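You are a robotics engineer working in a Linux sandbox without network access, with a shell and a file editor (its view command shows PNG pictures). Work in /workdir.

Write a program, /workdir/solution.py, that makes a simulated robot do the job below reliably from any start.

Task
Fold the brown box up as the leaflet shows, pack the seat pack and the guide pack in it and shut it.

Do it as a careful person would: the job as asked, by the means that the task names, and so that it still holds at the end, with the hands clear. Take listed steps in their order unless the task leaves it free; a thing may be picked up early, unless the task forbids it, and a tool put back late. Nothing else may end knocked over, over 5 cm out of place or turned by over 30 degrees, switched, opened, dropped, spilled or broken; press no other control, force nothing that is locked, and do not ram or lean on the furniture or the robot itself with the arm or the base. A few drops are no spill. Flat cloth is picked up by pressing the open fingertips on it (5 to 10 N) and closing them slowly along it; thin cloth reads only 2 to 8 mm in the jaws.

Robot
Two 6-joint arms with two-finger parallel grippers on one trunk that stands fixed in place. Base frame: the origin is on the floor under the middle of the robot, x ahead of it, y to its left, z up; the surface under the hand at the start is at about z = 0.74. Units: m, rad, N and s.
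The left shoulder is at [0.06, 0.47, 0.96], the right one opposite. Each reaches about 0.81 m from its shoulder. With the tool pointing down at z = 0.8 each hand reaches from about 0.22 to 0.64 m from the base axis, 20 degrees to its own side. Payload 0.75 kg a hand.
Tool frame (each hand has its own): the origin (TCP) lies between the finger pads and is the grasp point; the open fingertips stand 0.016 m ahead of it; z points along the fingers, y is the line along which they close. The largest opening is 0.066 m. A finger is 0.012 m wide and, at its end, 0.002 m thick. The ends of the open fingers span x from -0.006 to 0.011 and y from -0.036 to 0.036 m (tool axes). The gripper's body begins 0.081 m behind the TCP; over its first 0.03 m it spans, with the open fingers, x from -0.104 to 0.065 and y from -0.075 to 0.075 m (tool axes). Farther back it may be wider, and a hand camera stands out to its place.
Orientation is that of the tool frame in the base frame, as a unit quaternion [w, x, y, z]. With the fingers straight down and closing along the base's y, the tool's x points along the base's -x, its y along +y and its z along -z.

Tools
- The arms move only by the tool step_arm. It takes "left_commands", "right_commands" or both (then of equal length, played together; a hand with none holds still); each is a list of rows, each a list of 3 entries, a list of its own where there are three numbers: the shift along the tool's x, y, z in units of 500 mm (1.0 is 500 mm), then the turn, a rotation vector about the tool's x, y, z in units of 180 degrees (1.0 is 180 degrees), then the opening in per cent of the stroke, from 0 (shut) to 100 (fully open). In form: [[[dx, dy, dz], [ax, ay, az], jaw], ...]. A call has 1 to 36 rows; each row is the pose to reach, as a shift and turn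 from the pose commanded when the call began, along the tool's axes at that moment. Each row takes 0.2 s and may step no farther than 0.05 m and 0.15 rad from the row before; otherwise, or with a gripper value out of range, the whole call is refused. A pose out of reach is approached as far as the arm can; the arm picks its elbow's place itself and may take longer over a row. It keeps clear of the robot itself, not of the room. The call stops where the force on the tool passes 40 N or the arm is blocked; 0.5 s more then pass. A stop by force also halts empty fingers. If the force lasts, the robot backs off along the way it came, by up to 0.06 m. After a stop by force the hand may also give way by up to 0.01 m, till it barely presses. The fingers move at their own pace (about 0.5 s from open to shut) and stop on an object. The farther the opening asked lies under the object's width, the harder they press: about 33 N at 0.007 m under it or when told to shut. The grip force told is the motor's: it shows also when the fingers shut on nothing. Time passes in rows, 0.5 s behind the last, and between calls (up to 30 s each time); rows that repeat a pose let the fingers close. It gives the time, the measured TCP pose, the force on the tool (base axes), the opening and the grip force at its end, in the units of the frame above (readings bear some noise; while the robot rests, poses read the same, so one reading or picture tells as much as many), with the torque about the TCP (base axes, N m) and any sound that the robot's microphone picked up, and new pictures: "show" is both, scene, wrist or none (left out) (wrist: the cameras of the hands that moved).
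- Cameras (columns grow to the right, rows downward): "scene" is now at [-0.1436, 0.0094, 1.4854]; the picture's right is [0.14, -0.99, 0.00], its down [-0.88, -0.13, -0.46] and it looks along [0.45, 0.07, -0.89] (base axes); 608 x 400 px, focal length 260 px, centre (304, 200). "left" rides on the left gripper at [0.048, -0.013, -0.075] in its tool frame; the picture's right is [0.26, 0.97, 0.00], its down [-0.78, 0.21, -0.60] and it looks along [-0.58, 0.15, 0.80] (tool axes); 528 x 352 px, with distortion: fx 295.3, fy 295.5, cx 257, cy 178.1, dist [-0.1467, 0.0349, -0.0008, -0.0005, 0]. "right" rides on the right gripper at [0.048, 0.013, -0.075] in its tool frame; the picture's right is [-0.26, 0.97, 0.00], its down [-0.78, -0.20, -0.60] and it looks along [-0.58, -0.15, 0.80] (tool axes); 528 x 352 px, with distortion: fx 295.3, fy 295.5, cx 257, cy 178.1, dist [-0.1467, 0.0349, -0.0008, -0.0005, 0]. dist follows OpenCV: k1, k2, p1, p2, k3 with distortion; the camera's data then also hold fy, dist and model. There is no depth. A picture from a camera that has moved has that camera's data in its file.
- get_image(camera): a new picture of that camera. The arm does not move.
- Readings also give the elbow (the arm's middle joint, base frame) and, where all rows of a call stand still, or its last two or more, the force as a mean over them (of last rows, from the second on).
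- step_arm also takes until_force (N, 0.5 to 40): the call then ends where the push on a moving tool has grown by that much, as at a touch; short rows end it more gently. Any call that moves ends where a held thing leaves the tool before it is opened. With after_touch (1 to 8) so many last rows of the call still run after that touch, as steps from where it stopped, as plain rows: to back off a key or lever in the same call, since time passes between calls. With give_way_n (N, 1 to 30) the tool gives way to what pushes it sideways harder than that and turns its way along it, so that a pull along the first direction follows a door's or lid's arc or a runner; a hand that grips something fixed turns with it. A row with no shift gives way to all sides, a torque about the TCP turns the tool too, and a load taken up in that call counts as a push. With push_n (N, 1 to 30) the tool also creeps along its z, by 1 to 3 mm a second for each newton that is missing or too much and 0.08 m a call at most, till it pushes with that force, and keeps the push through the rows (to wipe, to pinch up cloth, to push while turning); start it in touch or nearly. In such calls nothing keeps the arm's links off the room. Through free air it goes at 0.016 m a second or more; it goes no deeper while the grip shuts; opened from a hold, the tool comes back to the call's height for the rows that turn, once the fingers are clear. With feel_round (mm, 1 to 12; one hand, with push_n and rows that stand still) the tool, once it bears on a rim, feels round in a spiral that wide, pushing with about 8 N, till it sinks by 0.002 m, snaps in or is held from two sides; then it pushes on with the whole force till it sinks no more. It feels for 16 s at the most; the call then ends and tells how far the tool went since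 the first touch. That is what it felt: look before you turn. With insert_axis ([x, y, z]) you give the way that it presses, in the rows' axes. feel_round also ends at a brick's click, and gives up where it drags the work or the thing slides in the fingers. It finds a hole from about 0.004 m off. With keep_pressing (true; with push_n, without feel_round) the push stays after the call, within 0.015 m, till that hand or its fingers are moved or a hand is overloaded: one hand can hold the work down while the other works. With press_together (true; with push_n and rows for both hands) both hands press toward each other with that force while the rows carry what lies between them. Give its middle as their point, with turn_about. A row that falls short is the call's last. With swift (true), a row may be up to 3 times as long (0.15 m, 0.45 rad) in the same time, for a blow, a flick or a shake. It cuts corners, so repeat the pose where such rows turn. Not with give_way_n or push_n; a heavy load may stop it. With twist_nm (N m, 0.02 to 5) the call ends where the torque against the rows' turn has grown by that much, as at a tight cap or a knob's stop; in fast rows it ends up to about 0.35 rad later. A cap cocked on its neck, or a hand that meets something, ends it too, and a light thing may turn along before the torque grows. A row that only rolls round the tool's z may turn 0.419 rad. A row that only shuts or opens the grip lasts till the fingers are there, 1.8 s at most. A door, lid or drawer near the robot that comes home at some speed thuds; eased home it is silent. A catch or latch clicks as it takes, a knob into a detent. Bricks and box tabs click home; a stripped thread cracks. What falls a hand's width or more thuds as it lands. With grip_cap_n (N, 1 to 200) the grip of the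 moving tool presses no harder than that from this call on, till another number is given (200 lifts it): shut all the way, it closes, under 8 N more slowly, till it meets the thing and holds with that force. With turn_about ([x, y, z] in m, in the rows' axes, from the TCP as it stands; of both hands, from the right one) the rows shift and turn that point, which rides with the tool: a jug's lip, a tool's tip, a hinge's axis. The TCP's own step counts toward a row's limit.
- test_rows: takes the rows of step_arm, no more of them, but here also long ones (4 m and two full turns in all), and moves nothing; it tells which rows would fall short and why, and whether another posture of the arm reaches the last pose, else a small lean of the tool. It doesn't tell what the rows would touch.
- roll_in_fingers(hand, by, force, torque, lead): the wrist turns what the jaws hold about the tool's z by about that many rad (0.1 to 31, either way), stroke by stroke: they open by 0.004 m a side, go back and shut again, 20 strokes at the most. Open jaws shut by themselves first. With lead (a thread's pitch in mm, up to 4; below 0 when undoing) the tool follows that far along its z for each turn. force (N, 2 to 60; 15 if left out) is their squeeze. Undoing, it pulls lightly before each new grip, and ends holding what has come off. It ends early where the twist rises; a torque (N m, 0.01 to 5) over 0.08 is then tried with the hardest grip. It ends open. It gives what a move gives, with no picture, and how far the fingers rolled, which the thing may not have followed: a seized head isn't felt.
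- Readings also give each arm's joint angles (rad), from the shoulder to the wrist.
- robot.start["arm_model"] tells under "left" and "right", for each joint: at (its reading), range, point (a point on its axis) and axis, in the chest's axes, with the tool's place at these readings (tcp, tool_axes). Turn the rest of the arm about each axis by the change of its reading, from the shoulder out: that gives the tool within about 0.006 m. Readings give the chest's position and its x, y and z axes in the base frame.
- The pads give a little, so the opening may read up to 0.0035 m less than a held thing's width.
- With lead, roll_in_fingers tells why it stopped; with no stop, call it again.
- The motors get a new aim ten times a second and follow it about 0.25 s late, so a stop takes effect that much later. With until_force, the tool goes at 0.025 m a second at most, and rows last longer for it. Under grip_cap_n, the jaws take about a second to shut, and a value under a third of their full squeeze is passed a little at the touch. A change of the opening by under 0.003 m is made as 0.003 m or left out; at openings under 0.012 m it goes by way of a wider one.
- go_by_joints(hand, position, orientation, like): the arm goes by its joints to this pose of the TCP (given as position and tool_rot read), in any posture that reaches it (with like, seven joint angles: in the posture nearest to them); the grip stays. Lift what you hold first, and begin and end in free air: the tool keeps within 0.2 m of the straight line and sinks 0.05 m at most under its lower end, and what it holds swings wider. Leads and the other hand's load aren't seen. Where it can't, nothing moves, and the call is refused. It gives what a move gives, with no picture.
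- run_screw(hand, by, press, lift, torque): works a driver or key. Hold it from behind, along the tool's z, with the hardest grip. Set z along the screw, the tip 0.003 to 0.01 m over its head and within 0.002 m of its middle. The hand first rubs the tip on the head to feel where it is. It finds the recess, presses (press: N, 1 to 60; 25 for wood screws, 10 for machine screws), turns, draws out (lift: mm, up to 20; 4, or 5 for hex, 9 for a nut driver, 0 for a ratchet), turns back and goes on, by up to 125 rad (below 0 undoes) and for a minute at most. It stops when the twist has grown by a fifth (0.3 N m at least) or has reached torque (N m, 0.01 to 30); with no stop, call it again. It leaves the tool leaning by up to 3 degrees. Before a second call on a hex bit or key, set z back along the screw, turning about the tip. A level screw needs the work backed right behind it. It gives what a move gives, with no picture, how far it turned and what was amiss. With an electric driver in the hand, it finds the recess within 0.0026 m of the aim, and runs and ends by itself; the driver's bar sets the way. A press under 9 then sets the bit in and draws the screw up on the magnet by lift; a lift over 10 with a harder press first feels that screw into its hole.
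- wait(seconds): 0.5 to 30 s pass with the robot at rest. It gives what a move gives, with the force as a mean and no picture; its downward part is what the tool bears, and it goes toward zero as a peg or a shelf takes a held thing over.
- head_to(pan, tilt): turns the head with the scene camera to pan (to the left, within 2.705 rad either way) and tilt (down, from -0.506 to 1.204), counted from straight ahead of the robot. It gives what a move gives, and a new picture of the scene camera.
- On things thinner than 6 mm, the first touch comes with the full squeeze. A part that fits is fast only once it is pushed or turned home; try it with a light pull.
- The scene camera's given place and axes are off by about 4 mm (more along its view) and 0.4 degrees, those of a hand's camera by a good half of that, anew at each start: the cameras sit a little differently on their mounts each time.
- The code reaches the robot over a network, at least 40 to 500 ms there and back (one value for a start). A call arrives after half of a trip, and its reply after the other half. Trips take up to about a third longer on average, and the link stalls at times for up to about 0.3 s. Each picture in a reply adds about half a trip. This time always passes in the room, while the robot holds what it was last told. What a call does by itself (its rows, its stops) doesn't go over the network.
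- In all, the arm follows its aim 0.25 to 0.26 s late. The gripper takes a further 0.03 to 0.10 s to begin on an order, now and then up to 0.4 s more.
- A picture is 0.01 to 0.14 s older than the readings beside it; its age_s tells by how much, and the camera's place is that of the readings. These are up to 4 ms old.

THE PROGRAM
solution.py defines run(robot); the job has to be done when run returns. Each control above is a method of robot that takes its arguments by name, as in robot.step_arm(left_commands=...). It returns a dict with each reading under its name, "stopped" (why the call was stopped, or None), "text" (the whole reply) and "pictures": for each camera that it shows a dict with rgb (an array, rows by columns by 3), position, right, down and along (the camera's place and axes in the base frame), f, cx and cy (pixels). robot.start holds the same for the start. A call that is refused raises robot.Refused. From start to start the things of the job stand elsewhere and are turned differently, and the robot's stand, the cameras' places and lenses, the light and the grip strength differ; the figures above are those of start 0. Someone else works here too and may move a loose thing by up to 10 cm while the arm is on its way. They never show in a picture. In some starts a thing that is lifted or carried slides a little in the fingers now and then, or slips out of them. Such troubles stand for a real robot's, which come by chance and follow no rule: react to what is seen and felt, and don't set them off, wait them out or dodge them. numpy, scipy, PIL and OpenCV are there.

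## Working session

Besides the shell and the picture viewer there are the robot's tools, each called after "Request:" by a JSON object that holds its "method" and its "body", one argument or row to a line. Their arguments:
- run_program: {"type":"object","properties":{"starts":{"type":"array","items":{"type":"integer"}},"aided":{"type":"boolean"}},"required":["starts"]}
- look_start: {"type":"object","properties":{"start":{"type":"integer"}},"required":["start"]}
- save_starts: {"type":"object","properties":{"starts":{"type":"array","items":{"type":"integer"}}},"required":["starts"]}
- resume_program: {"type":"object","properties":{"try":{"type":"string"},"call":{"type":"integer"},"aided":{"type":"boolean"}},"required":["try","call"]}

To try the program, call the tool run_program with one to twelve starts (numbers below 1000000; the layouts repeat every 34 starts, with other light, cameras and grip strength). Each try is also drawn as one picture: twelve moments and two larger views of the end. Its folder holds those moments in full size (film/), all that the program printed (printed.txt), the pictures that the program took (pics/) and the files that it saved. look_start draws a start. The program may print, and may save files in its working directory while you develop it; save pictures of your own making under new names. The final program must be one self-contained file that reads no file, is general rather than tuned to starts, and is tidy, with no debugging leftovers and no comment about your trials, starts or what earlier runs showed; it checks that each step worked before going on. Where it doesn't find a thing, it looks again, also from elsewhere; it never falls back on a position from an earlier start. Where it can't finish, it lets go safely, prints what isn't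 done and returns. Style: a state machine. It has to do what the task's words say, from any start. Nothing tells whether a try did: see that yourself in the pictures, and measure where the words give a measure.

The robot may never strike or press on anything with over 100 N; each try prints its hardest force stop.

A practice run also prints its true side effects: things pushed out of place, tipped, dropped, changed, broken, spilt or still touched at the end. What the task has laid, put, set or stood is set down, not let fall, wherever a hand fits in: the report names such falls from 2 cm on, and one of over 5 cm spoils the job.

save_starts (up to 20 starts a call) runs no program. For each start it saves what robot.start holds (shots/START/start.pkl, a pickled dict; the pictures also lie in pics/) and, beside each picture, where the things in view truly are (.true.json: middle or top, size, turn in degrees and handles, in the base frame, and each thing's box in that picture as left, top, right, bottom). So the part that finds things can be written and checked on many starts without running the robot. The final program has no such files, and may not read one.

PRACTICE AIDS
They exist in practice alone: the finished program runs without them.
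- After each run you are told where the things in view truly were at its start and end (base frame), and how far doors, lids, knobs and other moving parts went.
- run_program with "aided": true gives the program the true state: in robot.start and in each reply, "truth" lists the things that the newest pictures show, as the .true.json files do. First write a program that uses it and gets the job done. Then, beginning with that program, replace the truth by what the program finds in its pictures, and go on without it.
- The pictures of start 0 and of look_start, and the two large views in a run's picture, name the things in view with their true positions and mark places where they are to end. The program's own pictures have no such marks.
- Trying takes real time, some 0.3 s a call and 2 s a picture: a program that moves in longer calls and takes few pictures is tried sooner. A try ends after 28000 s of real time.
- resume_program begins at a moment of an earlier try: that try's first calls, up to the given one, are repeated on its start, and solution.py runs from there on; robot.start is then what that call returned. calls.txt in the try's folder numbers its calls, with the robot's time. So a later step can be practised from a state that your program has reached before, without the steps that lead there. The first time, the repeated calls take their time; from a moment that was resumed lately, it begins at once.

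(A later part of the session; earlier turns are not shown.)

```bash
cd /workdir; cat dev/model.py dev/exp.py dev/ops.py
```

```text
def _panels():
    def sym(p): return p+[(-u,v) for u,v in p[::-1]]
    P={'base':(None,(0,0),(1,0),sym([(81.5,-71.6),(81.5,71.6)])),
       'front':('base',(0,71.6),(1,0),sym([(83,71.6),(83,114.6)])),
       'top':('front',(0,114.6),(1,0),sym([(78.9,114.6),(78.5,121.4)])),
       'inner':('top',(0,121.4),(1,0),sym([(78.5,121.4),(76.1,161.4),(62.5,161.4),(60,164.3),(30,164.3),(27.5,161.4)])),
       'back':('base',(0,-71.6),(-1,0),sym([(81.1,-114.5),(81.1,-71.6)])),
       'lid':('back',(0,-114.5),(-1,0),sym([(77.5,-247.6),(77,-114.5)])),
       'flap':('lid',(0,-247.6),(-1,0),sym([(60.3,-282.1),(72.2,-247.6)]))}
    for s,n in ((1,'+'),(-1,'-')):
        m=lambda p:[(s*u,v) for u,v in p][::s]
        P['side'+n]=('base',(s*81.5,0),(0,-s),m([(81.5,-68.2),(124.5,-68.2),(124.5,68.2),(81.5,68.2)]))
        P['fear'+n]=('side'+n,(0,68.2),(1,0),m([(84.7,68.2),(122.5,68.2),(122.5,103.1),(112.7,123.1),(84.7,123.1)]))
        P['bear'+n]=('side'+n,(0,-68.2),(-1,0),m([(84.7,-119.3),(112.3,-119.3),(122.5,-99.3),(122.5,-68.2),(84.7,-68.2)]))
        P['wing'+n]=('lid',(s*77,0),(0,-s),m([(77,-241),(111.6,-227.4),(111.6,-160.1),(104.3,-145.5),(97.1,-134.6),(88.8,-125.7),(77,-121.5)]))
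    return {k:(a,np.array([*b,0])*1e-3,np.array([*c,0.]),np.c_[d,np.zeros(len(d))]*1e-3) for k,(a,b,c,d) in P.items()}
PANELS=_panels(); THICK=0.003; TABLE=0.74
NAMES={'front':'front wall','top':'wall top','inner':'inner wall','back':'back wall','lid':'lid','flap':'lid flap','side+':'left side','side-':'right side','fear+':'left front ear','fear-':'right front ear','bear+':'left back ear','bear-':'right back ear','wing+':'left lid wing','wing-':'right lid wing'}
class Box:
    def __init__(s,x,y,yaw,ang=None): s.x,s.y,s.yaw=x,y,yaw; s.ang=dict.fromkeys(PANELS,0.); s.ang.update(ang or {}); s.z=TABLE+THICK/2; s.tilt=np.eye(3)
    def copy(s,**k):
        b=Box(s.x,s.y,s.yaw,s.ang); b.z=s.z; b.tilt=s.tilt; return b
    def bent(s,ang):
        b=s.copy(); b.ang.update(ang); return b
    @property
    def R(s): return s.tilt@Rz(s.yaw)
    def frame(s,n):
        par,piv,ax,_=PANELS[n]
        if par is None: return s.R,np.array([s.x,s.y,s.z])
        R,t=s.frame(par); Rj=ex(ax*np.radians(s.ang[n])); return R@Rj,t+R@(piv-Rj@piv)
    def at(s,u,v,w=0,n='base'):
        R,t=s.frame(n); return t+R@(np.array([u,v,w])*1e-3)
    def loc(s,p): return s.R.T@(p-[s.x,s.y,s.z])*1e3
    def slabs(s):
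        out={}
        for n,(_,_,_,poly) in PANELS.items():
            R,t=s.frame(n); out[n]=np.r_[poly+[0,0,THICK/2],poly-[0,0,THICK/2]]@R.T+t
        return out
def cuboid(x,y,z): return np.array([(a,b,c) for a in x for b in y for c in z],float)
def hand_parts(h,width):
    w=width*500; P={}
    for sg in (1,-1):
        P['finger%+d'%sg]=np.vstack([cuboid(x,[sg*(w+y[0]),sg*(w+y[1])],[z]) for z,x,y in [(0,(-6,5),(0,2)),(-48,(-21,14),(3,23)),(-70,(-31,24),(5,27)),(-97,(-25,15),(6,27))]])
    P['rail']=cuboid((-34,24),(-75,75),(-130,-97)); c=13 if h=='right' else -13
    P['cam']=cuboid((24,60),(c-11,c+11),(-102,-82)); P['bigcam']=cuboid((-109,-45),(-24,24),(-158,-106)); P['bracket']=cuboid((-45,-30),(-15,15),(-150,-115)); P['wrist']=cuboid((-35,25),(-27,27),(-235,-130))
    return {k:v*1e-3 for k,v in P.items()}
def truth_box(T,prev=None):
    b=T['brown box']; out=Box(b['centre'][0],b['centre'][1],b['yaw']-180,prev.ang if prev else None)
    for k,n in NAMES.items():
        if n in T: out.ang[k]=T[n]['now']
    A=[];B=[]
    for k,n in NAMES.items():
        if n in T and k in('front','back','side+','side-'): A.append(PANELS[k][1]); B.append(T[n]['pivot'])
    if len(A)>=3:
        A=np.array(A+[[0,0,0]]);B=np.array(B+[b['centre']]); R=Rot.align_vectors(B-B.mean(0),A-A.mean(0))[0].as_matrix(); t=B.mean(0)-R@A.mean(0)
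        y=np.degrees(np.arctan2(R[1,0],R[0,0])); out.yaw+=np.clip((y-out.yaw+180)%360-180,-.5,.5); out.x,out.y=t[:2]
        if b['tilt']>0: out.tilt=R@Rz(-out.yaw); out.z=t[2]
    out.yaw=(out.yaw+180)%360-180
    return out
import re
KEEP=('cmd','goal','side','F','lo','hi','jaw','dq')
def setup(robot,start=17):
    quiet(); g=Rig(robot); cal=CAL
    for h in HANDS: g.arm[h].dq=np.array(cal[h][:6])
    g.box=None; g.said={}
    if STATE:
        n,arms,ang=pickle.loads(STATE); g.r.n=n
        for h in HANDS: g.arm[h].__dict__.update(arms[h])
        g.box=Box(0,0,0,ang)
    f=open('states.pkl','wb')
    def keep():
        upd(g); pickle.dump((g.r.n,{h:{k:getattr(a,k) for k in KEEP} for h,a in g.arm.items()},g.box.ang),f); f.flush()
    for name in ('go','play','look','wait'):
        def w(*a,_f=getattr(g,name),**k):
            try: return _f(*a,**k)
            finally: keep()
        setattr(g,name,w)
    upd(g)
    if not STATE:
        for h,y in (('left',.25),('right',-.25)): g.go(h,np.array([.36,y,.97]),DOWN)
    return g
def upd(g):
    if 'brown box' in g.truth: g.box=truth_box(g.truth,g.box)
    return g.box
def say(g,tag,hs=HANDS,angs=None):
    b=upd(g); g.r.tag=tag; t=''
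    for h in hs:
        a=g.arm[h]; t+=' %s%s F%s'%(h[0],b.loc(a.pose()[0]).round(1),(b.R.T@a.force()).round().astype(int))+(' w%.1f g%.0f'%(a.width*1e3,a.grip) if a.jaw<100 and a.width>.001 else '')+' |%d|'%np.linalg.norm(g.last[h+'_contact_force'])
    tilt=g.truth.get('brown box',{}).get('tilt',-1)
    print(g.r.n,tag,re.sub(r' +',' ',t).replace('[ ','['),'box %.0f %.0f %.1f'%(b.x*1e3,b.y*1e3,b.yaw)+(' tilt%d'%tilt if tilt else ''),' '.join('%s %.0f'%(k,v) for k,v in b.ang.items() if abs(v-g.said.get(k,0))>1 or k in (angs or ())),*g.heard); g.heard.clear()
    g.said.update({k:v for k,v in b.ang.items() if abs(v-g.said.get(k,0))>1})
Z=np.array([0,0,1.]); DRY=False
def sd(a): return np.sin(np.radians(a))
def cd(a): return np.cos(np.radians(a))
class Pinch:
    """one hand: inner fingertip on the parent panel, outer finger lifts the panel"""
    def __init__(s,b,panel,t,W,flip,psi):
        par,piv,ax,_=PANELS[panel]; R,o=b.frame(par); s.ax=R@ax; s.O=o+R@(piv+abs(ax)*t*1e-3); s.S=np.cross(Z,s.ax); s.W=W; s.psi=psi
        s.R0=ex(np.radians(psi)*np.cross(Z,R@abs(ax)))@frame(-Z,flip*(R@abs(ax)))
    def inner(s,d,th): return np.array([-d,1.0+2*sd(max(th,0))+5.5*abs(sd(s.psi))*cd(th)])
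    def edge(s,a): return np.array([s.W*cd(a)+1.5*sd(a),s.W*sd(a)-1.5*cd(a)])
    def c(s,a,d,th): return (s.edge(a)-s.inner(d,th))@[-sd(th),cd(th)]
    def width(s,a,d,th):
        I=s.inner(d,th); e=np.array([cd(th),sd(th)]); n=np.array([sd(a),-cd(a)])
        if a-th<85: return (s.edge(a)-I)@e-0.079*max(s.c(a,d,th),0)
        return (1.5-n@I)/(n@e)
    def row(s,d,th,w,lead=0,N=0,up=0,f=0):
        M=s.inner(d,th)+w/2*np.array([cd(th),sd(th)])
        return s.O+(s.S*M[0]+Z*(M[1]+up))*1e-3,ex(s.ax*np.radians(th))@s.R0,float(np.clip((w-2-lead)/.66,0,100)),np.r_[-Z*N-s.S*f,np.cross(-s.S*w/2e3*cd(th),-Z*N)]
def stage(g,h,panel,t,W,flip,psi,a0,target,thmax=36,hold=0,N=17,f=7,gap=5,cap=10.5,verbose=False):
    A=g.arm[h]; P=Pinch(upd(g),panel,t,W,flip,psi); th0=-1.8 if a0<10 else -1
    d=min(68-gap-P.edge(a0)[0],W-2); w0=P.width(a0,d,th0); wo=min(68,P.edge(a0)[0]+d+gap+2)
    if a0>5: f,cap=4,8
    p,R,j,_=P.row(d,th0,wo)
    g.travel(h,p+Z*max(.012,W*sd(a0)*1e-3+.008),R,j,up=.81,learn=True,grip_cap_n=cap)
    rows=g.line(h,p,R,j,step=.005)+[P.row(d,th0,wo,0,N*k) for k in (.3,.6,1,1)]; g.play({h:rows})
    if verbose: say(g,'down d %.1f'%d,[h])
    P.O+=Z*(A.pose()[0]-p)[2]
    lead=lambda th,a:float(np.clip((60-(a-th))/3,1,16)); push=lambda th,a:min(f,max(4,f-(th-10)/2.5))*float(np.clip((45-(a-th))/20,0,1))
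    l,f0=lead(th0,a0),push(th0,a0)
    g.play({h:[P.row(d,th0,w,l*k,N,0,f0*m) for w,k,m in ((wo-3,0,0),(w0,0,0),(w0,.3,.3),(w0,1,.6),(w0,1,1),(w0,1,1),(w0,1,1))]})
    if verbose: say(g,'closed w0 %.1f'%w0,[h])
    path=[(th0,w0,a0)]; c0=P.c(a0,d,th0); a=a0
    for th in np.linspace(th0,thmax,19)[1:]:
        aa=np.arange(a,th+90,.25); a=aa[np.argmin([abs(P.c(x,d,th)-c0) for x in aa])]; path.append((th,P.width(a,d,th),a))
        if a>=target: break
    n=len(path)
    if a-th>36 and a<target: path+=[(th,P.width(x,d,th),x) for x in np.linspace(a,target,int((target-a)/5)+2)[1:]]
    rows=[P.row(d,th,w,lead(th,a),N,0,push(th,a)) for th,w,a in path]
    for i,k,c in ((0,8,cap),(8,n,8),(n,len(rows),13)):
        if rows[i:k]:
            g.play({h:rows[i:k]},grip_cap_n=c)
            if verbose: say(g,'  th %.0f w %.1f a %.0f'%path[:k][-1],[h])
    if hold: g.wait(hold)
    say(g,'%s d %.0f th %.0f w %.1f a %.0f'%(panel,d,*path[-1]),[h])
    th=path[-1][0]; w=A.width*1e3+2
    g.play({h:[P.row(d,th,x,0,N*.6) for x in np.linspace(w,68,int((68-w)/4)+2)[1:]]+[P.row(d,th,68,0,N*k,up) for k,up in ((.6,0),(.3,0),(0,3),(0,12),(0,30),(0,50))]}); say(g,'  released',[h])
def fold(g,h,panel,t,W,flip,psi,rest,top,hold,**k):
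    for i in range(6):
        a0=upd(g).ang[panel]
        if a0>rest: return True
        try: stage(g,h,panel,t,W,flip,psi,a0,top if a0>45 else 115,hold=hold if a0>45 else 0,**k)
        except Short as e:
            print(e); A=g.arm[h]; g.move(h,A.pose()[0]+Z*.004,jaw=100,hold=3); g.move(h,A.pose()[0]+Z*.05)
def sgn(g,h): return 1 if (h=='left')==(abs(g.box.yaw)<90) else -1
def hold(g,h,u,v,tilt=28,N=18,panel='base',look=False):
    """both open fingertips press on the floor of the box; the hand leans toward its own side"""
    b=upd(g); s=sgn(g,h); A=g.arm[h]; R=b.R@Rx(-s*tilt)@Rz(-90*s if look else 90*s)@DOWN; p=b.at(u,v,1+5.7*sd(tilt))
    g.travel(h,p+Z*.012,R,100,learn=True)
    rows=g.line(h,p,R,step=.005); rows+=g.line(h,p,R,F=-Z*N,start=rows[-1],hold=1); g.play({h:rows})
def lift(g,h,dz=.07):
    A=g.arm[h]; p,R=A.pose(); rows=g.line(h,p,R); rows+=g.line(h,p+Z*.01,R,start=rows[-1],step=.005); rows+=g.line(h,p+Z*dz,R,start=rows[-1]); g.play({h:rows})
def drag(g,h,x,y,yaw,N=10):
    b=upd(g); A=g.arm[h]; p,R=A.pose(); T=Rz(yaw-b.yaw); p2=np.array([x,y,b.z])+T@(p-b.at(0,0)); R2=T@R; off=np.zeros(3); w=np.zeros(3)
    for i in range(3):
        g.move(h,p2+off,ex(w)@R2,F=-Z*N,step=.008,turn=.04,hold=1); e=p2-A.pose()[0]; e[2]=0; er=rv(R2@A.pose()[1].T)*Z
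        if np.linalg.norm(e)<.004 and abs(er[2])<.02: break
        off+=e; w+=er
    g.move(h,*A.pose(),F=-Z*N,hold=1)
    if DRY: g.box.x,g.box.y,g.box.yaw=x,y,yaw
def turn(g,h,panel,at,zdir,xdir,top,hold,back,pose={},clear=.035,jaw=45,verbose=False):
    """grip a panel by its faces and swing it about its crease"""
    b=upd(g); a0=b.ang[panel]; A=g.arm[h]; b2=b.bent(pose)
    def row(a,j,off=0,b=b2):
        c=b.bent({panel:a}); R=c.frame(panel)[0]@Rl; return c.at(*at,0,panel)-R[:,2]*off,R,j,np.zeros(3)
    for sg in (1,-1):
        Rl=frame(zdir,np.array(xdir)*sg); Q=np.array([A.solve(*row(a,0)[:2])[0] for a in np.linspace(a0,top,12)])
        if abs(Q[:,5]).max()<3 and abs(np.diff(Q[:,5])).max()<1: break
    p,R,_,_=row(a0,jaw,clear,b); g.travel(h,p,R,jaw,learn=True,grip_cap_n=25)
    rows=g.line(h,*row(a0,jaw,0,b)[:3],step=.008)+[row(a0,0,0,b)]*6; g.play({h:rows}); say(g,'gripped %s %d'%(panel,sg),[h])
    E=np.linspace(a0,top,int((top-a0)/7)+2)
    for part in (np.array_split(E,3) if verbose else [E]):
        g.play({h:[row(a,0) for a in part]+[row(part[-1],0)]}); say(g,' %s %.0f'%(panel,part[-1]),[h])
    g.wait(hold)
    g.play({h:[row(a,0) for a in np.linspace(top,back,int((top-back)/7)+2)[1:]]+[row(back,jaw*.7)]*3+[row(back,jaw*.7,o) for o in (.01,.02,.035,.05)]}); say(g,'  off',[h])
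    if DRY: g.box.ang[panel]=back
def ear(g,h,name,top=147,hold=10,**k):
    s=1 if name[-1]=='+' else -1; f=1 if name[0]=='f' else -1; side='side'+name[-1]
    turn(g,h,name,(s*108.5,f*100),(-s,0,0),(0,f,0),top,hold,85,{side:min(84,g.box.ang[side])},**k)
def reach_out(R,n,depth):
    """how far the shut fingers stand out from their tip toward -n, within depth above the tip"""
    m=0
    for a,b in (((-5.5,2,0),(-20.5,23,-48)),((5.5,2,0),(14.5,23,-48))):
        for sg in (1,-1):
            A=R@(np.array(a)*[1,sg,1]); B=R@(np.array(b)*[1,sg,1]); k=np.clip((depth-A[2])/(B[2]-A[2]),0,1)
            m=max(m,-n@A,-n@(A+(B-A)*k))
    return m
O3=np.zeros(3)
def grab(g,h,panel,at,zdir,xdir,jaw=45,clear=.04,signs=(1,-1)):
    b=upd(g); A=g.arm[h]; p=b.at(*at,0,panel); best=None
    for sg in signs:
        R=b.frame(panel)[0]@frame(zdir,np.array(xdir)*sg); q=A.solve(p,R)[0]
        if best is None or abs(q[5])<best[0]: best=(abs(q[5]),R)
    R=best[1]; g.travel(h,p-R[:,2]*clear,R,jaw,learn=True,grip_cap_n=25)
    g.play({h:g.line(h,p,R,jaw,step=.008)+[(p,R,0,O3)]*6}); say(g,'gripped '+panel,[h]); return p,R
def letgo(g,h,jaw=35,clear=.05):
    p,R=g.arm[h].pose(g.arm[h].goal); g.play({h:[(p,R,jaw,O3)]*3+[(p-R[:,2]*clear*k,R,jaw,O3) for k in (.2,.4,.7,1)]})
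def carry(g,h,x,y,yaw,v=-25,s=-1):
    p,R=grab(g,h,'side'+'-+'[s>0],(s*107,v),(-s,0,0),(0,1,0)); b=upd(g); T=Rz(yaw-b.yaw)
    g.move(h,np.array([x,y,b.z])+T@(p-b.at(0,0)),T@R,step=.012,turn=.06,hold=1); letgo(g,h)
    if DRY: g.box.x,g.box.y,g.box.yaw=x,y,yaw
    say(g,'carried',[h])
def tipup(g,h,s,f,top,hold):
    p,R=grab(g,h,'side'+'-+'[s>0],(s*99,f*46),(-s,0,0),(0,f,0),signs=(1,)); b=upd(g); O=b.at(0,f*71.6); ax=b.R@[-f,0,0]
    def row(a): T=ex(ax*np.radians(a)); return O+T@(p-O)+Z*min(.004,a*3e-4),T@R,0,O3
    E=np.linspace(0,top,int(top/5)+1); g.play({h:[row(a) for a in E]}); say(g,'tipped',[h]); g.wait(hold)
    g.play({h:[row(a) for a in E[::-1]]}); letgo(g,h); say(g,'back',[h])
    if DRY: g.box.ang['front' if f>0 else 'back']=25
def v2(a): return np.array([cd(a),sd(a)])
def roll(g,h,o,skip=0):
    b=upd(g); A=g.arm[h]; k0=[b.ang[n] for n in ('front','top','inner')]; a0=sum(k0) if not skip else 14
    def row(f,t,i,out=0,up=0):
        al=f+t+i; E=43*v2(f)+6.8*v2(f+t)+40*v2(al)+1.5*v2(al-90); I=E-np.interp(al,[130,190,230],[8,9,6])*v2(max(al,75)); n=v2(f-90)
        ln=40 if al<150 else float(np.clip(np.degrees(np.arctan2(I[1]-np.interp(al,[190,250],[22,10]),1.5-I[0])),0,40)); e=v2(-ln); I+=e*np.interp(al,[120,170],[2,0])
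        w=np.interp(al,[30,90,140],[18,44,44])
        if al>140: w=np.interp(al,[140,170],[44,(1.5-n@I)/(n@e)+2])-np.interp(al,[225,270],[0,5])
        M=I+e*w/2+[out,up]; F=v2(al+90)*np.interp(al,[a0,a0+40,110,150,200],[0,2.3,2.5,4,5])
        if al>180: F=np.array([-.5,-np.interp(al,[180,200,240,270],[4.6,5,2,0])])
        return b.at(0,71.6+M[0],M[1]),b.R@Rx(-ln)@DOWN,float(np.clip((w-2)/.66,0,100)),b.R@np.r_[0,F]*(out==0)
    if not skip: g.travel(h,*row(*k0,14,30)[:3],learn=True,grip_cap_n=200); g.play({h:g.line(h,*row(*k0,14)[:3],step=.01)+[row(*k0,o) for o in (10,6,3,0)]}); say(g,'at edge',[h])
    off=np.zeros(3); K=np.array([k0,(52,9,7),(76,8,7),(89,12,9),(90,35,12),(90,60,13),(90,88,15),(90,95,30),(90,93,55),(90,78,82),(90,70,100),(90,68,107),(90,67,113)])
    for k0,k1 in zip(K[skip:],K[skip+1:]):
        if k1[1]==88: p,R=g.arm[o].pose(); r=g.line(o,p,R); r+=g.line(o,p+b.R@[0,-.01,.05],R,start=r[-1]); r+=g.line(o,p+b.R@[0,-.12,.1],R,start=r[-1]); g.play({o:r})
        n=int(abs((k1-k0)/[3,6,6]).max())+1
        g.track(h,[row(*k) for k in np.linspace(k0,k1,n+1)[1:]],off,2); print('   want',b.loc(row(*k1)[0]).round(1)[1:],(b.R.T@off*1e3).round()[1:],end=' '); say(g,' roll %d %d %d'%tuple(k1),[h],('front','top','inner'))
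    p,R,j,F=row(90,80,100); g.play({h:[(p+off*.5,R,0,-Z*k) for k in (0,0,0,2,4,6,8,8)]},grip_cap_n=15); say(g,' shut',[h],('front','top','inner')); letgo(g,h,70); say(g,' off',[h],('front','top','inner'))
def peek(g,h,eye,target,down=(0,0,-1)):
    b=upd(g); e=b.at(*eye); p,R=cam_pose(h,e,b.at(*target)-e,b.R@np.array(down,float)); g.travel(h,p+R@TIP,R,100,up=.8); return g.look(h)
```

```bash
cd /workdir; grep -n "def roll" -A 30 runs/035_start17/solution.py | head -70; tail -25 runs/035_start17/solution.py | cut -c1-300; cat runs/035_start17/out.txt; echo; cat dev/x/e15.py; cat dev/x/e16.py; cat runs/043_start17/out.txt
```

```text
438:def roll(g,h,verbose=True):
439-    b=upd(g); A=g.arm[h]; f0=b.ang['front']; b0=b.ang['top']+b.ang['inner']
440-    def row(f,be,out=0,up=0,lead=0):
441-        al=f+be; t=np.interp(be,[0,90,180],[0,52,90]); ln=np.interp(al,[180,225,250,265],[40,22,9,2]); e=v2(-ln)
442-        E=43*v2(f)+6.8*v2(f+t)+40*v2(al)+1.5*v2(al-90); I=E-np.interp(be,[60,120],[9,12])*v2(max(al,75))+e*np.interp(al,[120,170],[2,0])
443-        n=v2(f-90); w=np.interp(al,[30,90,140],[20,44,44])
444-        if al>140: w=np.interp(al,[140,165],[44,(1.5-n@I)/(n@e)])
445-        M=I+e*w/2+[out,up]
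446-        return b.at(0,71.6+M[0],M[1]),b.R@Rx(-ln)@DOWN,float(np.clip((w-2-lead)/.66,0,100)),b.R@np.r_[0,v2(al+90)]*np.interp(al,[f0+b0,f0+b0+40,180,230],[0,2.3,3,0])*(out==0)
447-    g.travel(h,*row(f0,b0,14,30)[:3],learn=True,grip_cap_n=200); g.play({h:g.line(h,*row(f0,b0,14)[:3],step=.01)+[row(f0,b0,o) for o in (10,6,3,0)]}); say(g,'at edge',[h])
448-    K=[(f0,b0),(52,16),(70,28),(84,44),(89,65),(90,90),(90,115),(90,140),(90,160),(90,180)]
449-    for k0,k1 in zip(K,K[1:]):
450-        n=int(max(abs(k1[0]-k0[0])/3,abs(k1[1]-k0[1])/6))+1
451-        g.play({h:[row(*k,lead=np.interp(k[1],[100,180],[0,3])) for k in np.linspace(k0,k1,n+1)[1:]]}); say(g,' roll %d %d'%k1,[h],('front','top','inner'))
452-    p,R,j,_=row(90,180); g.play({h:[(p,R,0,O3)]*4}); say(g,' shut',[h]); letgo(g,h); say(g,' off',[h],('front','top','inner'))
453-CAL= {'left': [0.01121, 0.01289, -0.01242, -0.03448, 0.00989, -0.04262, -0.00074, -0.00049, -0.00227, 0.0026, -0.00055, 6e-05], 'right': [-0.00028, -0.00804, 0.00908, 0.02228, -0.01971, 0.06185, -0.00068, -0.00058, 0.00214, -0.00417, -0.00307, 0.00015]}
454-STATE= b'\x80\x04\x95\xf3\x06\x00\x00\x00\x00\x00\x00K\x7f}\x94(\x8c\x04left\x94}\x94(\x8c\x03cmd\x94\x8c\x16numpy._core.multiarray\x94\x8c\x0c_reconstruct\x94\x93\x94\x8c\x05numpy\x94\x8c\x07ndarray\x94\x93\x94K\x00\x85\x94C\x01b\x94\x87\x94R\x94(K\x01K\x03\x85\x94h\x07\x8c\x05dtype\x94\x93\x94\x8c\x02f8\x94\x89\x88\x87\x94R\x94(K\x03\x8c\x01<\x94NNNJ\xff\xff\xff\xffJ\xff\xff\xff\xffK\x00t\x94b\x89C\x18\xb6\x88\x0e\xa3\x02=\xd7?\x86F)\xcc\xb4\x98\xcf?RG\x1a\xd60\x9a\xee?\x94t\x94bh\x06h\tK\x00\x85\x94h\x0b\x87\x94R\x94(K\x01K\x03K\x03\x86\x94h\x13\x89CH@\xe4\x16\x16\xe5\xf0\xef\xbf\xd1\xab\x04\x03\xd8\x1b\xab\xbf\xa3{\x12\x11\xebd\x9e?\x08\x9a\xe9\xc7\t\xe8\xab\xbf\x1f~\x13\xf4\xac\xe7\xef?\xdc#i\x1f\xe1\xd9\xab\xbf\xf6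;xF\xceZ\x9b\xbf\xd3f\x8d\xeb\xc7\xa0\xac\xbfr\x12\xf7\x95A\xf0\xef\xbf\x94t\x94b\x86\x94\x8c\x04goal\x94h\x06h\tK\x00\x85\x94h\x0b\x87\x94R\x94(K\x01K\x06\x85\x94h\x13\x89C0\x99\xfc*\xf8\xfd\xbc\xe3?%9\xe9&F\x01\xbd?\x1a\xfe\x1a\xc2Y\x80\xfd?\xd6lh\xe8\x8b\xe7\xa1?N\x8fC2x\xcc\xf2?\xe9\x99\x18\x0b\x15n\xe5?\x94t\x94b\x8c\x04side\x94h\x06h\tK\x00\x85\x94h\x0b\x87\x94R\x94(K\x01K\x06\x85\x94h\x13\x89C0\xd5,E\xf8\xe6\x9e\xee?\x00\x00\x00\x00\x00\x00\xf0\xbf\xe4K\xd7\xe0\x9a\\\xec\xbf\x00\x00\x00\x00\x00\x00\xf0\xbf\xfc\xa5\xab\xbe\x80r\xee?\x00\x00\x00\x00\x00\x00\xf0\xbf\x94t\x94b\x8c\x01F\x94h\x06h\tK\x00\x85\x94h\x0b\x87\x94R\x94(K\x01K\x06\x85\x94h\x13\x89C0\x00\x00\x00\x00\x00\x00\x00\x00\x00\x00\x00\x00\x00\x00\x00\x00\x00\x00\x00\x00\x00\x00\x00\x00\x00\x00\x00\x00\x00\x00\x00\x00\x00\x00\x00\x00\x00\x00\x00\x00\x00\x00\x00\x00\x00\x00\x00\x00\x94t\x94b\x8c\x02lo\x94h\x06h\tK\x00\x85\x94h\x0b\x87\x94R\x94(K\x01K\x06\x85\x94h\x10\x8c\x02f8\x94\x89\x88\x87\x94R\x94(K\x03h\x14NNNJ\xff\xff\xff\xffJ\xff\xff\xff\xffK\x00t\x94b\x89C0\x1dX<n\xc4Vm\xbf\xfa~j\xbct\x93X?\xf5a\xb7\x03q\x98l\xbf6)\xe4\xf11\x97{\xbfw\x89\xc9\xc2Tru\xbf\xf5a\xb7\x03q\x98|\xbf\x94t\x94b\x8c\x02hi\x94h\x06h\tK\x00\x85\x94h\x0b\x87\x94R\x94(K\x01K\x06\x85\x94h;\x89C09\x9dR\xa2F\xdfq?9\x9dR\xa2F\xdf\x81?\xf5a\xb7\x03q\x98\x8c?w\x89\xc9\xc2Tru?t\x15[\x12@*\x7f?\xf5a\xb7\x03q\x98|?\x94t\x94b\x8c\x03jaw\x94Kd\x8c\x02dq\x94h\x06h\tK\x00\x85\x94h\x0b\x87\x94R\x94(K\x01K\x06\x85\x94h;\x89C0\xa1\xf3\x1a\xbbD\xf5\x86?\xd9B\x90\x83\x12f\x8a?\xc8\xd2\x87.\xa8o\x89\xbf\xd6n\xbb\xd0\\\xa7\xa1\xbf\x1a\xa3uT5A\x84?Q\xa0O\xe4I\xd2\xa5\xbf\x94t\x94bu\x8c\x05right\x94}\x94(h\x03h\x06h\tK\x00\x85\x94h\x0b\x87\x94R\x94(K\x01K\x03\x85\x94h\x10\x8c\x02f8\x94\x89\x88\x87\x94R\x94(K\x03h\x14NNNJ\xff\xff\xff\xffJ\xff\xff\xff\xffK\x00t\x94b\x89C\x18d\xe6\x8f2X\x93\xd7?\xa8J[T5\x18\xd0\xbf\xec\x7f\xaf-T\xe8\xed?\x94t\x94bh\x06h\tK\x00\x85\x94h\x0b\x87\x94R\x94(K\x01K\x03K\x03\x86\x94hV\x89CH\xcb\xfa=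 \x88\xeb\xef\xbf\xdd\x0e\xfd}3\x19\xb0\xbf\xa3\xe8\xd3\x95\xac{\xa0?\x01m\xc3\xac\xcc\x14\xb0\xbfd\x15\x17%\xc8\xef\xef?*\xb7C\x9e}Yi?qC=e\xd3\x8c\xa0\xbf\x9e\xb1\xa3bYpQ?\x97\xfc\xd9\xe6\xb6\xfb\xef\xbf\x94t\x94b\x86\x94h\x1fh\x06h\tK\x00\x85\x94h\x0b\x87\x94R\x94(K\x01K\x06\x85\x94hV\x89C0\xaf\xfb"83\x1b\xe4?6e\x8c\x03\x18\x91\xc4?X\x18\xbb^?\xbf\xfd?\xaa\x05+\x8e\xc1I\x96\xbf\x80\xa5\xb1\x8b\x0fA\xf2?\xaa\xa3\xf13\xf4\x15\xe2?\x94t\x94bh&h\x06h\tK\x00\x85\x94h\x0b\x87\x94R\x94(K\x01K\x06\x85\x94h\x13\x89C0\x12qd\xf5\x05\xe7\xef\xbf\x00\x00\x00\x00\x00\x00\xf0\xbf\x00\x00\x00\x00\x00\x00\xf0\xbf\x00\x00\x00\x00\x00\x00\xf0?\x00\x00\x00\x00\x00\x00\xf0?\xe8\xfdE\x12|[\xef?\x94t\x94bh-h\x06h\tK\x00\x85\x94h\x0b\x87\x94R\x94(K\x01K\x06\x85\x94hV\x89C0\x00\x00\x00\x00\x00\x00\x00\x00\x00\x00\x00\x00\x00\x00\x00\x00\x00\x00\x00\x00\x00\x00\x00\x00\x00\x00\x00\x00\x00\x00\x00\x00\x00\x00\x00\x00\x00\x00\x00\x00\x00\x00\x00\x00\x00\x00\x00\x00\x94t\x94bh4h\x06h\tK\x00\x85\x94h\x0b\x87\x94R\x94(K\x01K\x06\x85\x94h;\x89C0\xc6<:8]\xc8`\xbf]\xe1\'AS\xc5f?\xd9\xf6\xda\x97;\xe2S?R\x96\xf9K\xbc\xc9q\xbfw\x89\xc9\xc2Tru\xbf\xa3#<\xd9\xc1Rk\xbf\x94t\x94bh?h\x06h\tK\x00\x85\x94h\x0b\x87\x94R\x94(K\x01K\x06\x85\x94h;\x89C0\xea\xd2\xf6q\x12\xc3i?9\x9dR\xa2F\xdf\x81?\xf5a\xb7\x03q\x98\x8c?\xf4\x80\x95\x89\x9b\x12`?\x16\x0c\x02u6\xb4l?&\xb5[Z\xf6\xc9y?\x94t\x94bhFK#hGh\x06h\tK\x00\x85\x94h\x0b\x87\x94R\x94(K\x01K\x06\x85\x94h;\x89C0\xd2\xfb\xc6\xd7\x9eY2\xbfe\x8dz\x88Fw\x80\xbf\r\xa6a\xf8\x88\x98\x82?\xaaek}\x91\xd0\x96?\x1e\xdc\x9d\xb5\xdb.\x94\xbf&\xe4\x83\x9e\xcd\xaa\xaf?\x94t\x94buu}\x94(\x8c\x04base\x94G\x00\x00\x00\x00\x00\x00\x00\x00\x8c\x05front\x94G?\xc9\x99\x99\x99\x99\x99\x9a\x8c\x03top\x94G\x80\x00\x00\x00\x00\x00\x00\x00\x8c\x05inner\x94G?\xb9\x99\x99\x99\x99\x99\x9a\x8c\x04back\x94G\xbf\xc9\x99\x99\x99\x99\x99\x9a\x8c\x03lid\x94G?\xc9\x99\x99\x99\x99\x99\x9a\x8c\x04flap\x94G\x00\x00\x00\x00\x00\x00\x00\x00\x8c\x05side+\x94G@U\x06fffff\x8c\x05fear+\x94G@U\xd9\x99\x99\x99\x99\x9a\x8c\x05bear+\x94G@U\xd333333\x8c\x05wing+\x94G?\xc9\x99\x99\x99\x99\x99\x9a\x8c\x05side-\x94G@T\xb9\x99\x99\x99\x99\x9a\x8c\x05fear-\x94G@U\xac\xcc\xcc\xcc\xcc\xcd\x8c\x05bear-\x94G@V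 \x00\x00\x00\x00\x00\x8c\x05wing-\x94G?\xb9\x99\x99\x99\x99\x99\x9au\x87\x94.'
455-def run(robot):
456-    g=setup(robot); g.look('scene'); h,o='left','right'
457-    tipup(g,h,-1,1,62,4); g.travel(h,np.array([.36,.2,.88]),DOWN); g.look('scene')
458-    hold(g,o,0,-12,tilt=25,N=16); say(g,'held',[o])
459-    roll(g,h)
460-    g.travel('left',np.array([.36,.25,.92]),DOWN); lift(g,o); g.travel(o,np.array([.36,-.25,.92]),DOWN,show='both'); say(g,'end')
    if DRY: g.box.ang['front' if f>0 else 'back']=25
def v2(a): return np.array([cd(a),sd(a)])
def roll(g,h,verbose=True):
    b=upd(g); A=g.arm[h]; f0=b.ang['front']; b0=b.ang['top']+b.ang['inner']
    def row(f,be,out=0,up=0,lead=0):
        al=f+be; t=np.interp(be,[0,90,180],[0,52,90]); ln=np.interp(al,[180,225,250,265],[40,22,9,2]); e=v2(-ln)
        E=43*v2(f)+6.8*v2(f+t)+40*v2(al)+1.5*v2(al-90); I=E-np.interp(be,[60,120],[9,12])*v2(max(al,75))+e*np.interp(al,[120,170],[2,0])
        n=v2(f-90); w=np.interp(al,[30,90,140],[20,44,44])
        if al>140: w=np.interp(al,[140,165],[44,(1.5-n@I)/(n@e)])
        M=I+e*w/2+[out,up]
        return b.at(0,71.6+M[0],M[1]),b.R@Rx(-ln)@DOWN,float(np.clip((w-2-lead)/.66,0,100)),b.R@np.r_[0,v2(al+90)]*np.interp(al,[f0+b0,f0+b0+40,180,230],[0,2.3,3,0])*(out==0)
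    g.travel(h,*row(f0,b0,14,30)[:3],learn=True,grip_cap_n=200); g.play({h:g.line(h,*row(f0,b0,14)[:3],step=.01)+[row(f0,b0,o) for o in (10,6,3,0)]}); say(g,'at edge',[h])
    K=[(f0,b0),(52,16),(70,28),(84,44),(89,65),(90,90),(90,115),(90,140),(90,160),(90,180)]
    for k0,k1 in zip(K,K[1:]):
        n=int(max(abs(k1[0]-k0[0])/3,abs(k1[1]-k0[1])/6))+1
        g.play({h:[row(*k,lead=np.interp(k[1],[100,180],[0,3])) for k in np.linspace(k0,k1,n+1)[1:]]}); say(g,' roll %d %d'%k1,[h],('front','top','inner'))
    p,R,j,_=row(90,180); g.play({h:[(p,R,0,O3)]*4}); say(g,' shut',[h]); letgo(g,h); say(g,' off',[h],('front','top','inner'))
CAL= {'left': [0.01121, 0.01289, -0.01242, -0.03448, 0.00989, -0.04262, -0.00074, -0.00049, -0.00227, 0.0026, -0.00055, 6e-05], 'right': [-0.00028, -0.00804, 0.00908, 0.02228, -0.01971, 0.06185, -0.00068, -0.00058, 0.00214, -0.00417, -0.00307, 0.00015]}
STATE= b'\x80\x04\x95\xf3\x06\x00\x00\x00\x00\x00\x00K\x7f}\x94(\x8c\x04left\x94}\x94(\x8c\x03cmd\x94\x8c\x16numpy._core.multiarray\x94\x8c\x0c_reconstruct\x94\x93\x94\x8c\x05numpy\x94\x8c\x07ndarray\x94\x93\x94K\x00\x85\x94C\x01b\x94\x87\x94R\x94(K\x01K\x03\x85\x94h\x07\x8c\x05dtype\x94\x93\x94\x8c
def run(robot):
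    g=setup(robot); g.look('scene'); h,o='left','right'
    tipup(g,h,-1,1,62,4); g.travel(h,np.array([.36,.2,.88]),DOWN); g.look('scene')
    hold(g,o,0,-12,tilt=25,N=16); say(g,'held',[o])
    roll(g,h)
    g.travel('left',np.array([.36,.25,.92]),DOWN); lift(g,o); g.travel(o,np.array([.36,-.25,.92]),DOWN,show='both'); say(g,'end')
130 gripped side-  l[-85.1 38.3 14. ] F[1 0 -4] w1.9 g29 |6| box 386 -52 -0.6 side+ 84 fear+ 87 bear+ 87 side- 83 fear- 87 bear- 88
131 tipped  l[-85.8 38.1 13.7] F[1 -1 4] w2.2 g29 |7| box 384 -23 -2.5 tilt40 front 31 top 5 inner 4 back -13 lid -10
134 back  l[-95.8 36.6 68.1] F[0 -1 2] w23.0 g0 |9| box 388 -49 1.5 front 14 top 1 inner 1 back -0 lid 0
138 held  r[-0.3 -12.7 3.7] F[0 0 -11] |15| box 388 -49 1.5 
140 at edge  l[0.7 166.2 4.4] F[-1 -1 -4] w17.9 g0 |13| box 388 -49 1.5 
141  roll 52 16  l[0.2 130. 57.3] F[-2 -1 2] w33.3 g0 |10| box 388 -50 1.3 front 51 top 9 inner 7
142  roll 70 28  l[0.1 101.8 63.2] F[1 -4 -5] w42.9 g0 |15| box 388 -50 1.3 front 76 top 7 inner 6
143  roll 84 44  l[-0.4 75.5 63.9] F[1 -6 -5] w42.7 g0 |17| box 388 -50 1.3 front 91 top 11 inner 9 fear+ 91 fear- 91
144  roll 89 65  l[0. 59. 55.7] F[3 -8 -7] w39.8 g0 |17| box 388 -50 1.3 front 92 top 32 inner 13 fear+ 103 fear- 100
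145  roll 90 90  l[0.5 54.6 40.3] F[2 -3 -5] w47.0 g2 |16| box 388 -50 1.3 front 91 top 56 inner 12 fear+ 97 fear- 98
146  roll 90 115  l[1. 54.8 37.4] F[0 0 -3] w37.1 g2 |21| box 388 -50 1.3 front 91 top 67 inner 15 fear+ 100 side- 84 fear- 100
147  roll 90 140  l[1.5 57.4 32.5] F[2 -5 -12] w27.8 g11 |31| box 388 -50 1.3 front 91 top 57 inner 53 fear+ 97 fear- 97
148  roll 90 160  l[1.1 63. 27.7] F[0 -1 -4] w16.6 g6 |23| box 388 -51 1.1 front 91 top 60 inner 91 side+ 86 fear+ 93 side- 86 fear- 93
149  roll 90 180  l[1. 67.3 25.6] F[0 0 -2] w8.8 g16 |23| box 388 -51 1.1 front 90 top 66 inner 112 side+ 88 fear+ 90 side- 88 fear- 90
150  shut  l[1. 67.1 25.4] F[0 -1 -4] w8.3 g29 |28| box 388 -51 1.1 inner 114
151  off  l[-0.3 69.8 66.2] F[-1 2 7] w23.4 g0 |7| box 388 -50 1.3 front 52 top 36 inner 61 side+ 86 fear+ 88 side- 83 fear- 87
154 end  l[-22.2 304. 180. ] F[0 1 1] w23.4 g0 |13| r[-31.3 -198.8 180.4] F[0 0 2] |8| box 388 -51 1.3 

def run(robot):
    g=setup(robot); g.look('scene'); h,o='left','right'
    tipup(g,h,-1,1,62,4); g.travel(h,np.array([.36,.2,.88]),DOWN); g.look('scene')
    hold(g,o,0,-12,tilt=25,N=16); say(g,'held',[o])
    roll(g,h)
    g.travel('left',np.array([.36,.25,.92]),DOWN); lift(g,o); g.travel(o,np.array([.36,-.25,.92]),DOWN,show='both'); say(g,'end')
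def run(robot):
    g=setup(robot); h,o='left','right'; A=g.arm[h]; T=('front','top','inner'); b=upd(g)
    R=b.R@Ry(-30)@Rx(40)@Rz(120)@DOWN; p=b.at(-66,66,49.5)
    g.travel(o,p+[-.02,-.11,.05],R,0,learn=True); g.move(o,p+[-.02,-.03,.012],R); g.move(o,p+[-.004,0,.005],R); say(g,'above',[o],T); g.look('right')
    for N in (0,4,8,12,16,20):
        g.move(o,p,R,F=-Z*N,hold=2); say(g,'press %d'%N,HANDS,T)
    for cap in (10,6,3):
        g.move(h,*A.pose(A.goal),0,hold=4,grip_cap_n=cap); say(g,'cap %d'%cap,HANDS,T)
    g.move(h,*A.pose(A.goal),30,hold=4); say(g,'open',HANDS,T)
    g.move(o,p+[0,-.01,.02],R);g.move(o,p+[0,-.1,.06],R); letgo(g,h,100); say(g,'off',[h],T)
158 above  r[-71. 64.6 53.5] F[3 6 -6] |14| box 388 -51 0.9 tilt1 front 90 top 66 inner 114 side+ 88 fear+ 90 bear+ 87 side- 88 fear- 90 bear- 88
160 press 0  l[1.4 67.2 25.9] F[0 0 -2] w8.5 g15 |3| r[-65.4 65.6 48.7] F[8 15 -12] |12| box 388 -51 0.9 tilt1 front 90 top 66 inner 114
161 press 4  l[1.8 67.2 25.9] F[0 0 -2] w8.5 g15 |4| r[-66.1 64. 47.1] F[-5 -11 9] |13| box 388 -51 1.1 tilt1 front 90 top 66 inner 114
162 press 8  l[1.8 67.2 25.9] F[0 0 -2] w8.5 g15 |2| r[-66. 63.3 46.9] F[0 1 -7] |9| box 388 -51 1.1 tilt1 front 90 top 66 inner 114
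163 press 12  l[1.7 67.2 25.9] F[0 0 -3] w8.5 g15 |3| r[-66.1 63. 46.6] F[-4 -7 -3] |10| box 388 -51 1.1 tilt1 front 90 top 66 inner 114
164 press 16  l[1.8 67.4 25.5] F[0 0 -2] w8.6 g16 |2| r[-66.1 63.1 46.1] F[1 2 -14] |12| box 388 -51 1.5 front 90 top 66 inner 114
165 press 20  l[1.5 67.1 25.2] F[0 0 -2] w8.6 g16 |2| r[-66.7 62.1 45.8] F[1 3 -15] |17| box 388 -51 1.5 front 90 top 67 inner 113
166 cap 10  l[1.4 66.8 25.2] F[0 0 3] w9.0 g10 |21| r[-66.6 61. 44.9] F[1 3 -14] |17| box 388 -51 1.5 tilt1 front 90 top 75 inner 106
167 cap 6  l[1.7 66.4 25. ] F[0 1 2] w9.6 g8 |22| r[-66.3 61. 44.4] F[1 4 -13] |17| box 387 -52 1.3 front 91 top 80 inner 99 heard: click, click
168 cap 3  l[1.7 66.4 25.1] F[0 1 2] w9.8 g4 |16| r[-66.4 61. 44.4] F[1 4 -13] |19| box 387 -52 1.3 front 91 top 80 inner 99
169 open  l[3.8 68.6 25.1] F[1 -1 -1] w19.8 g0 |11| r[-66.4 60.9 44.4] F[1 4 -14] |18| box 387 -52 1.3 front 91 top 80 inner 99
172 off  l[1.9 70.6 76.5] F[-1 2 8] |8| box 387 -54 1.1 front 89 top 80 inner 99
```

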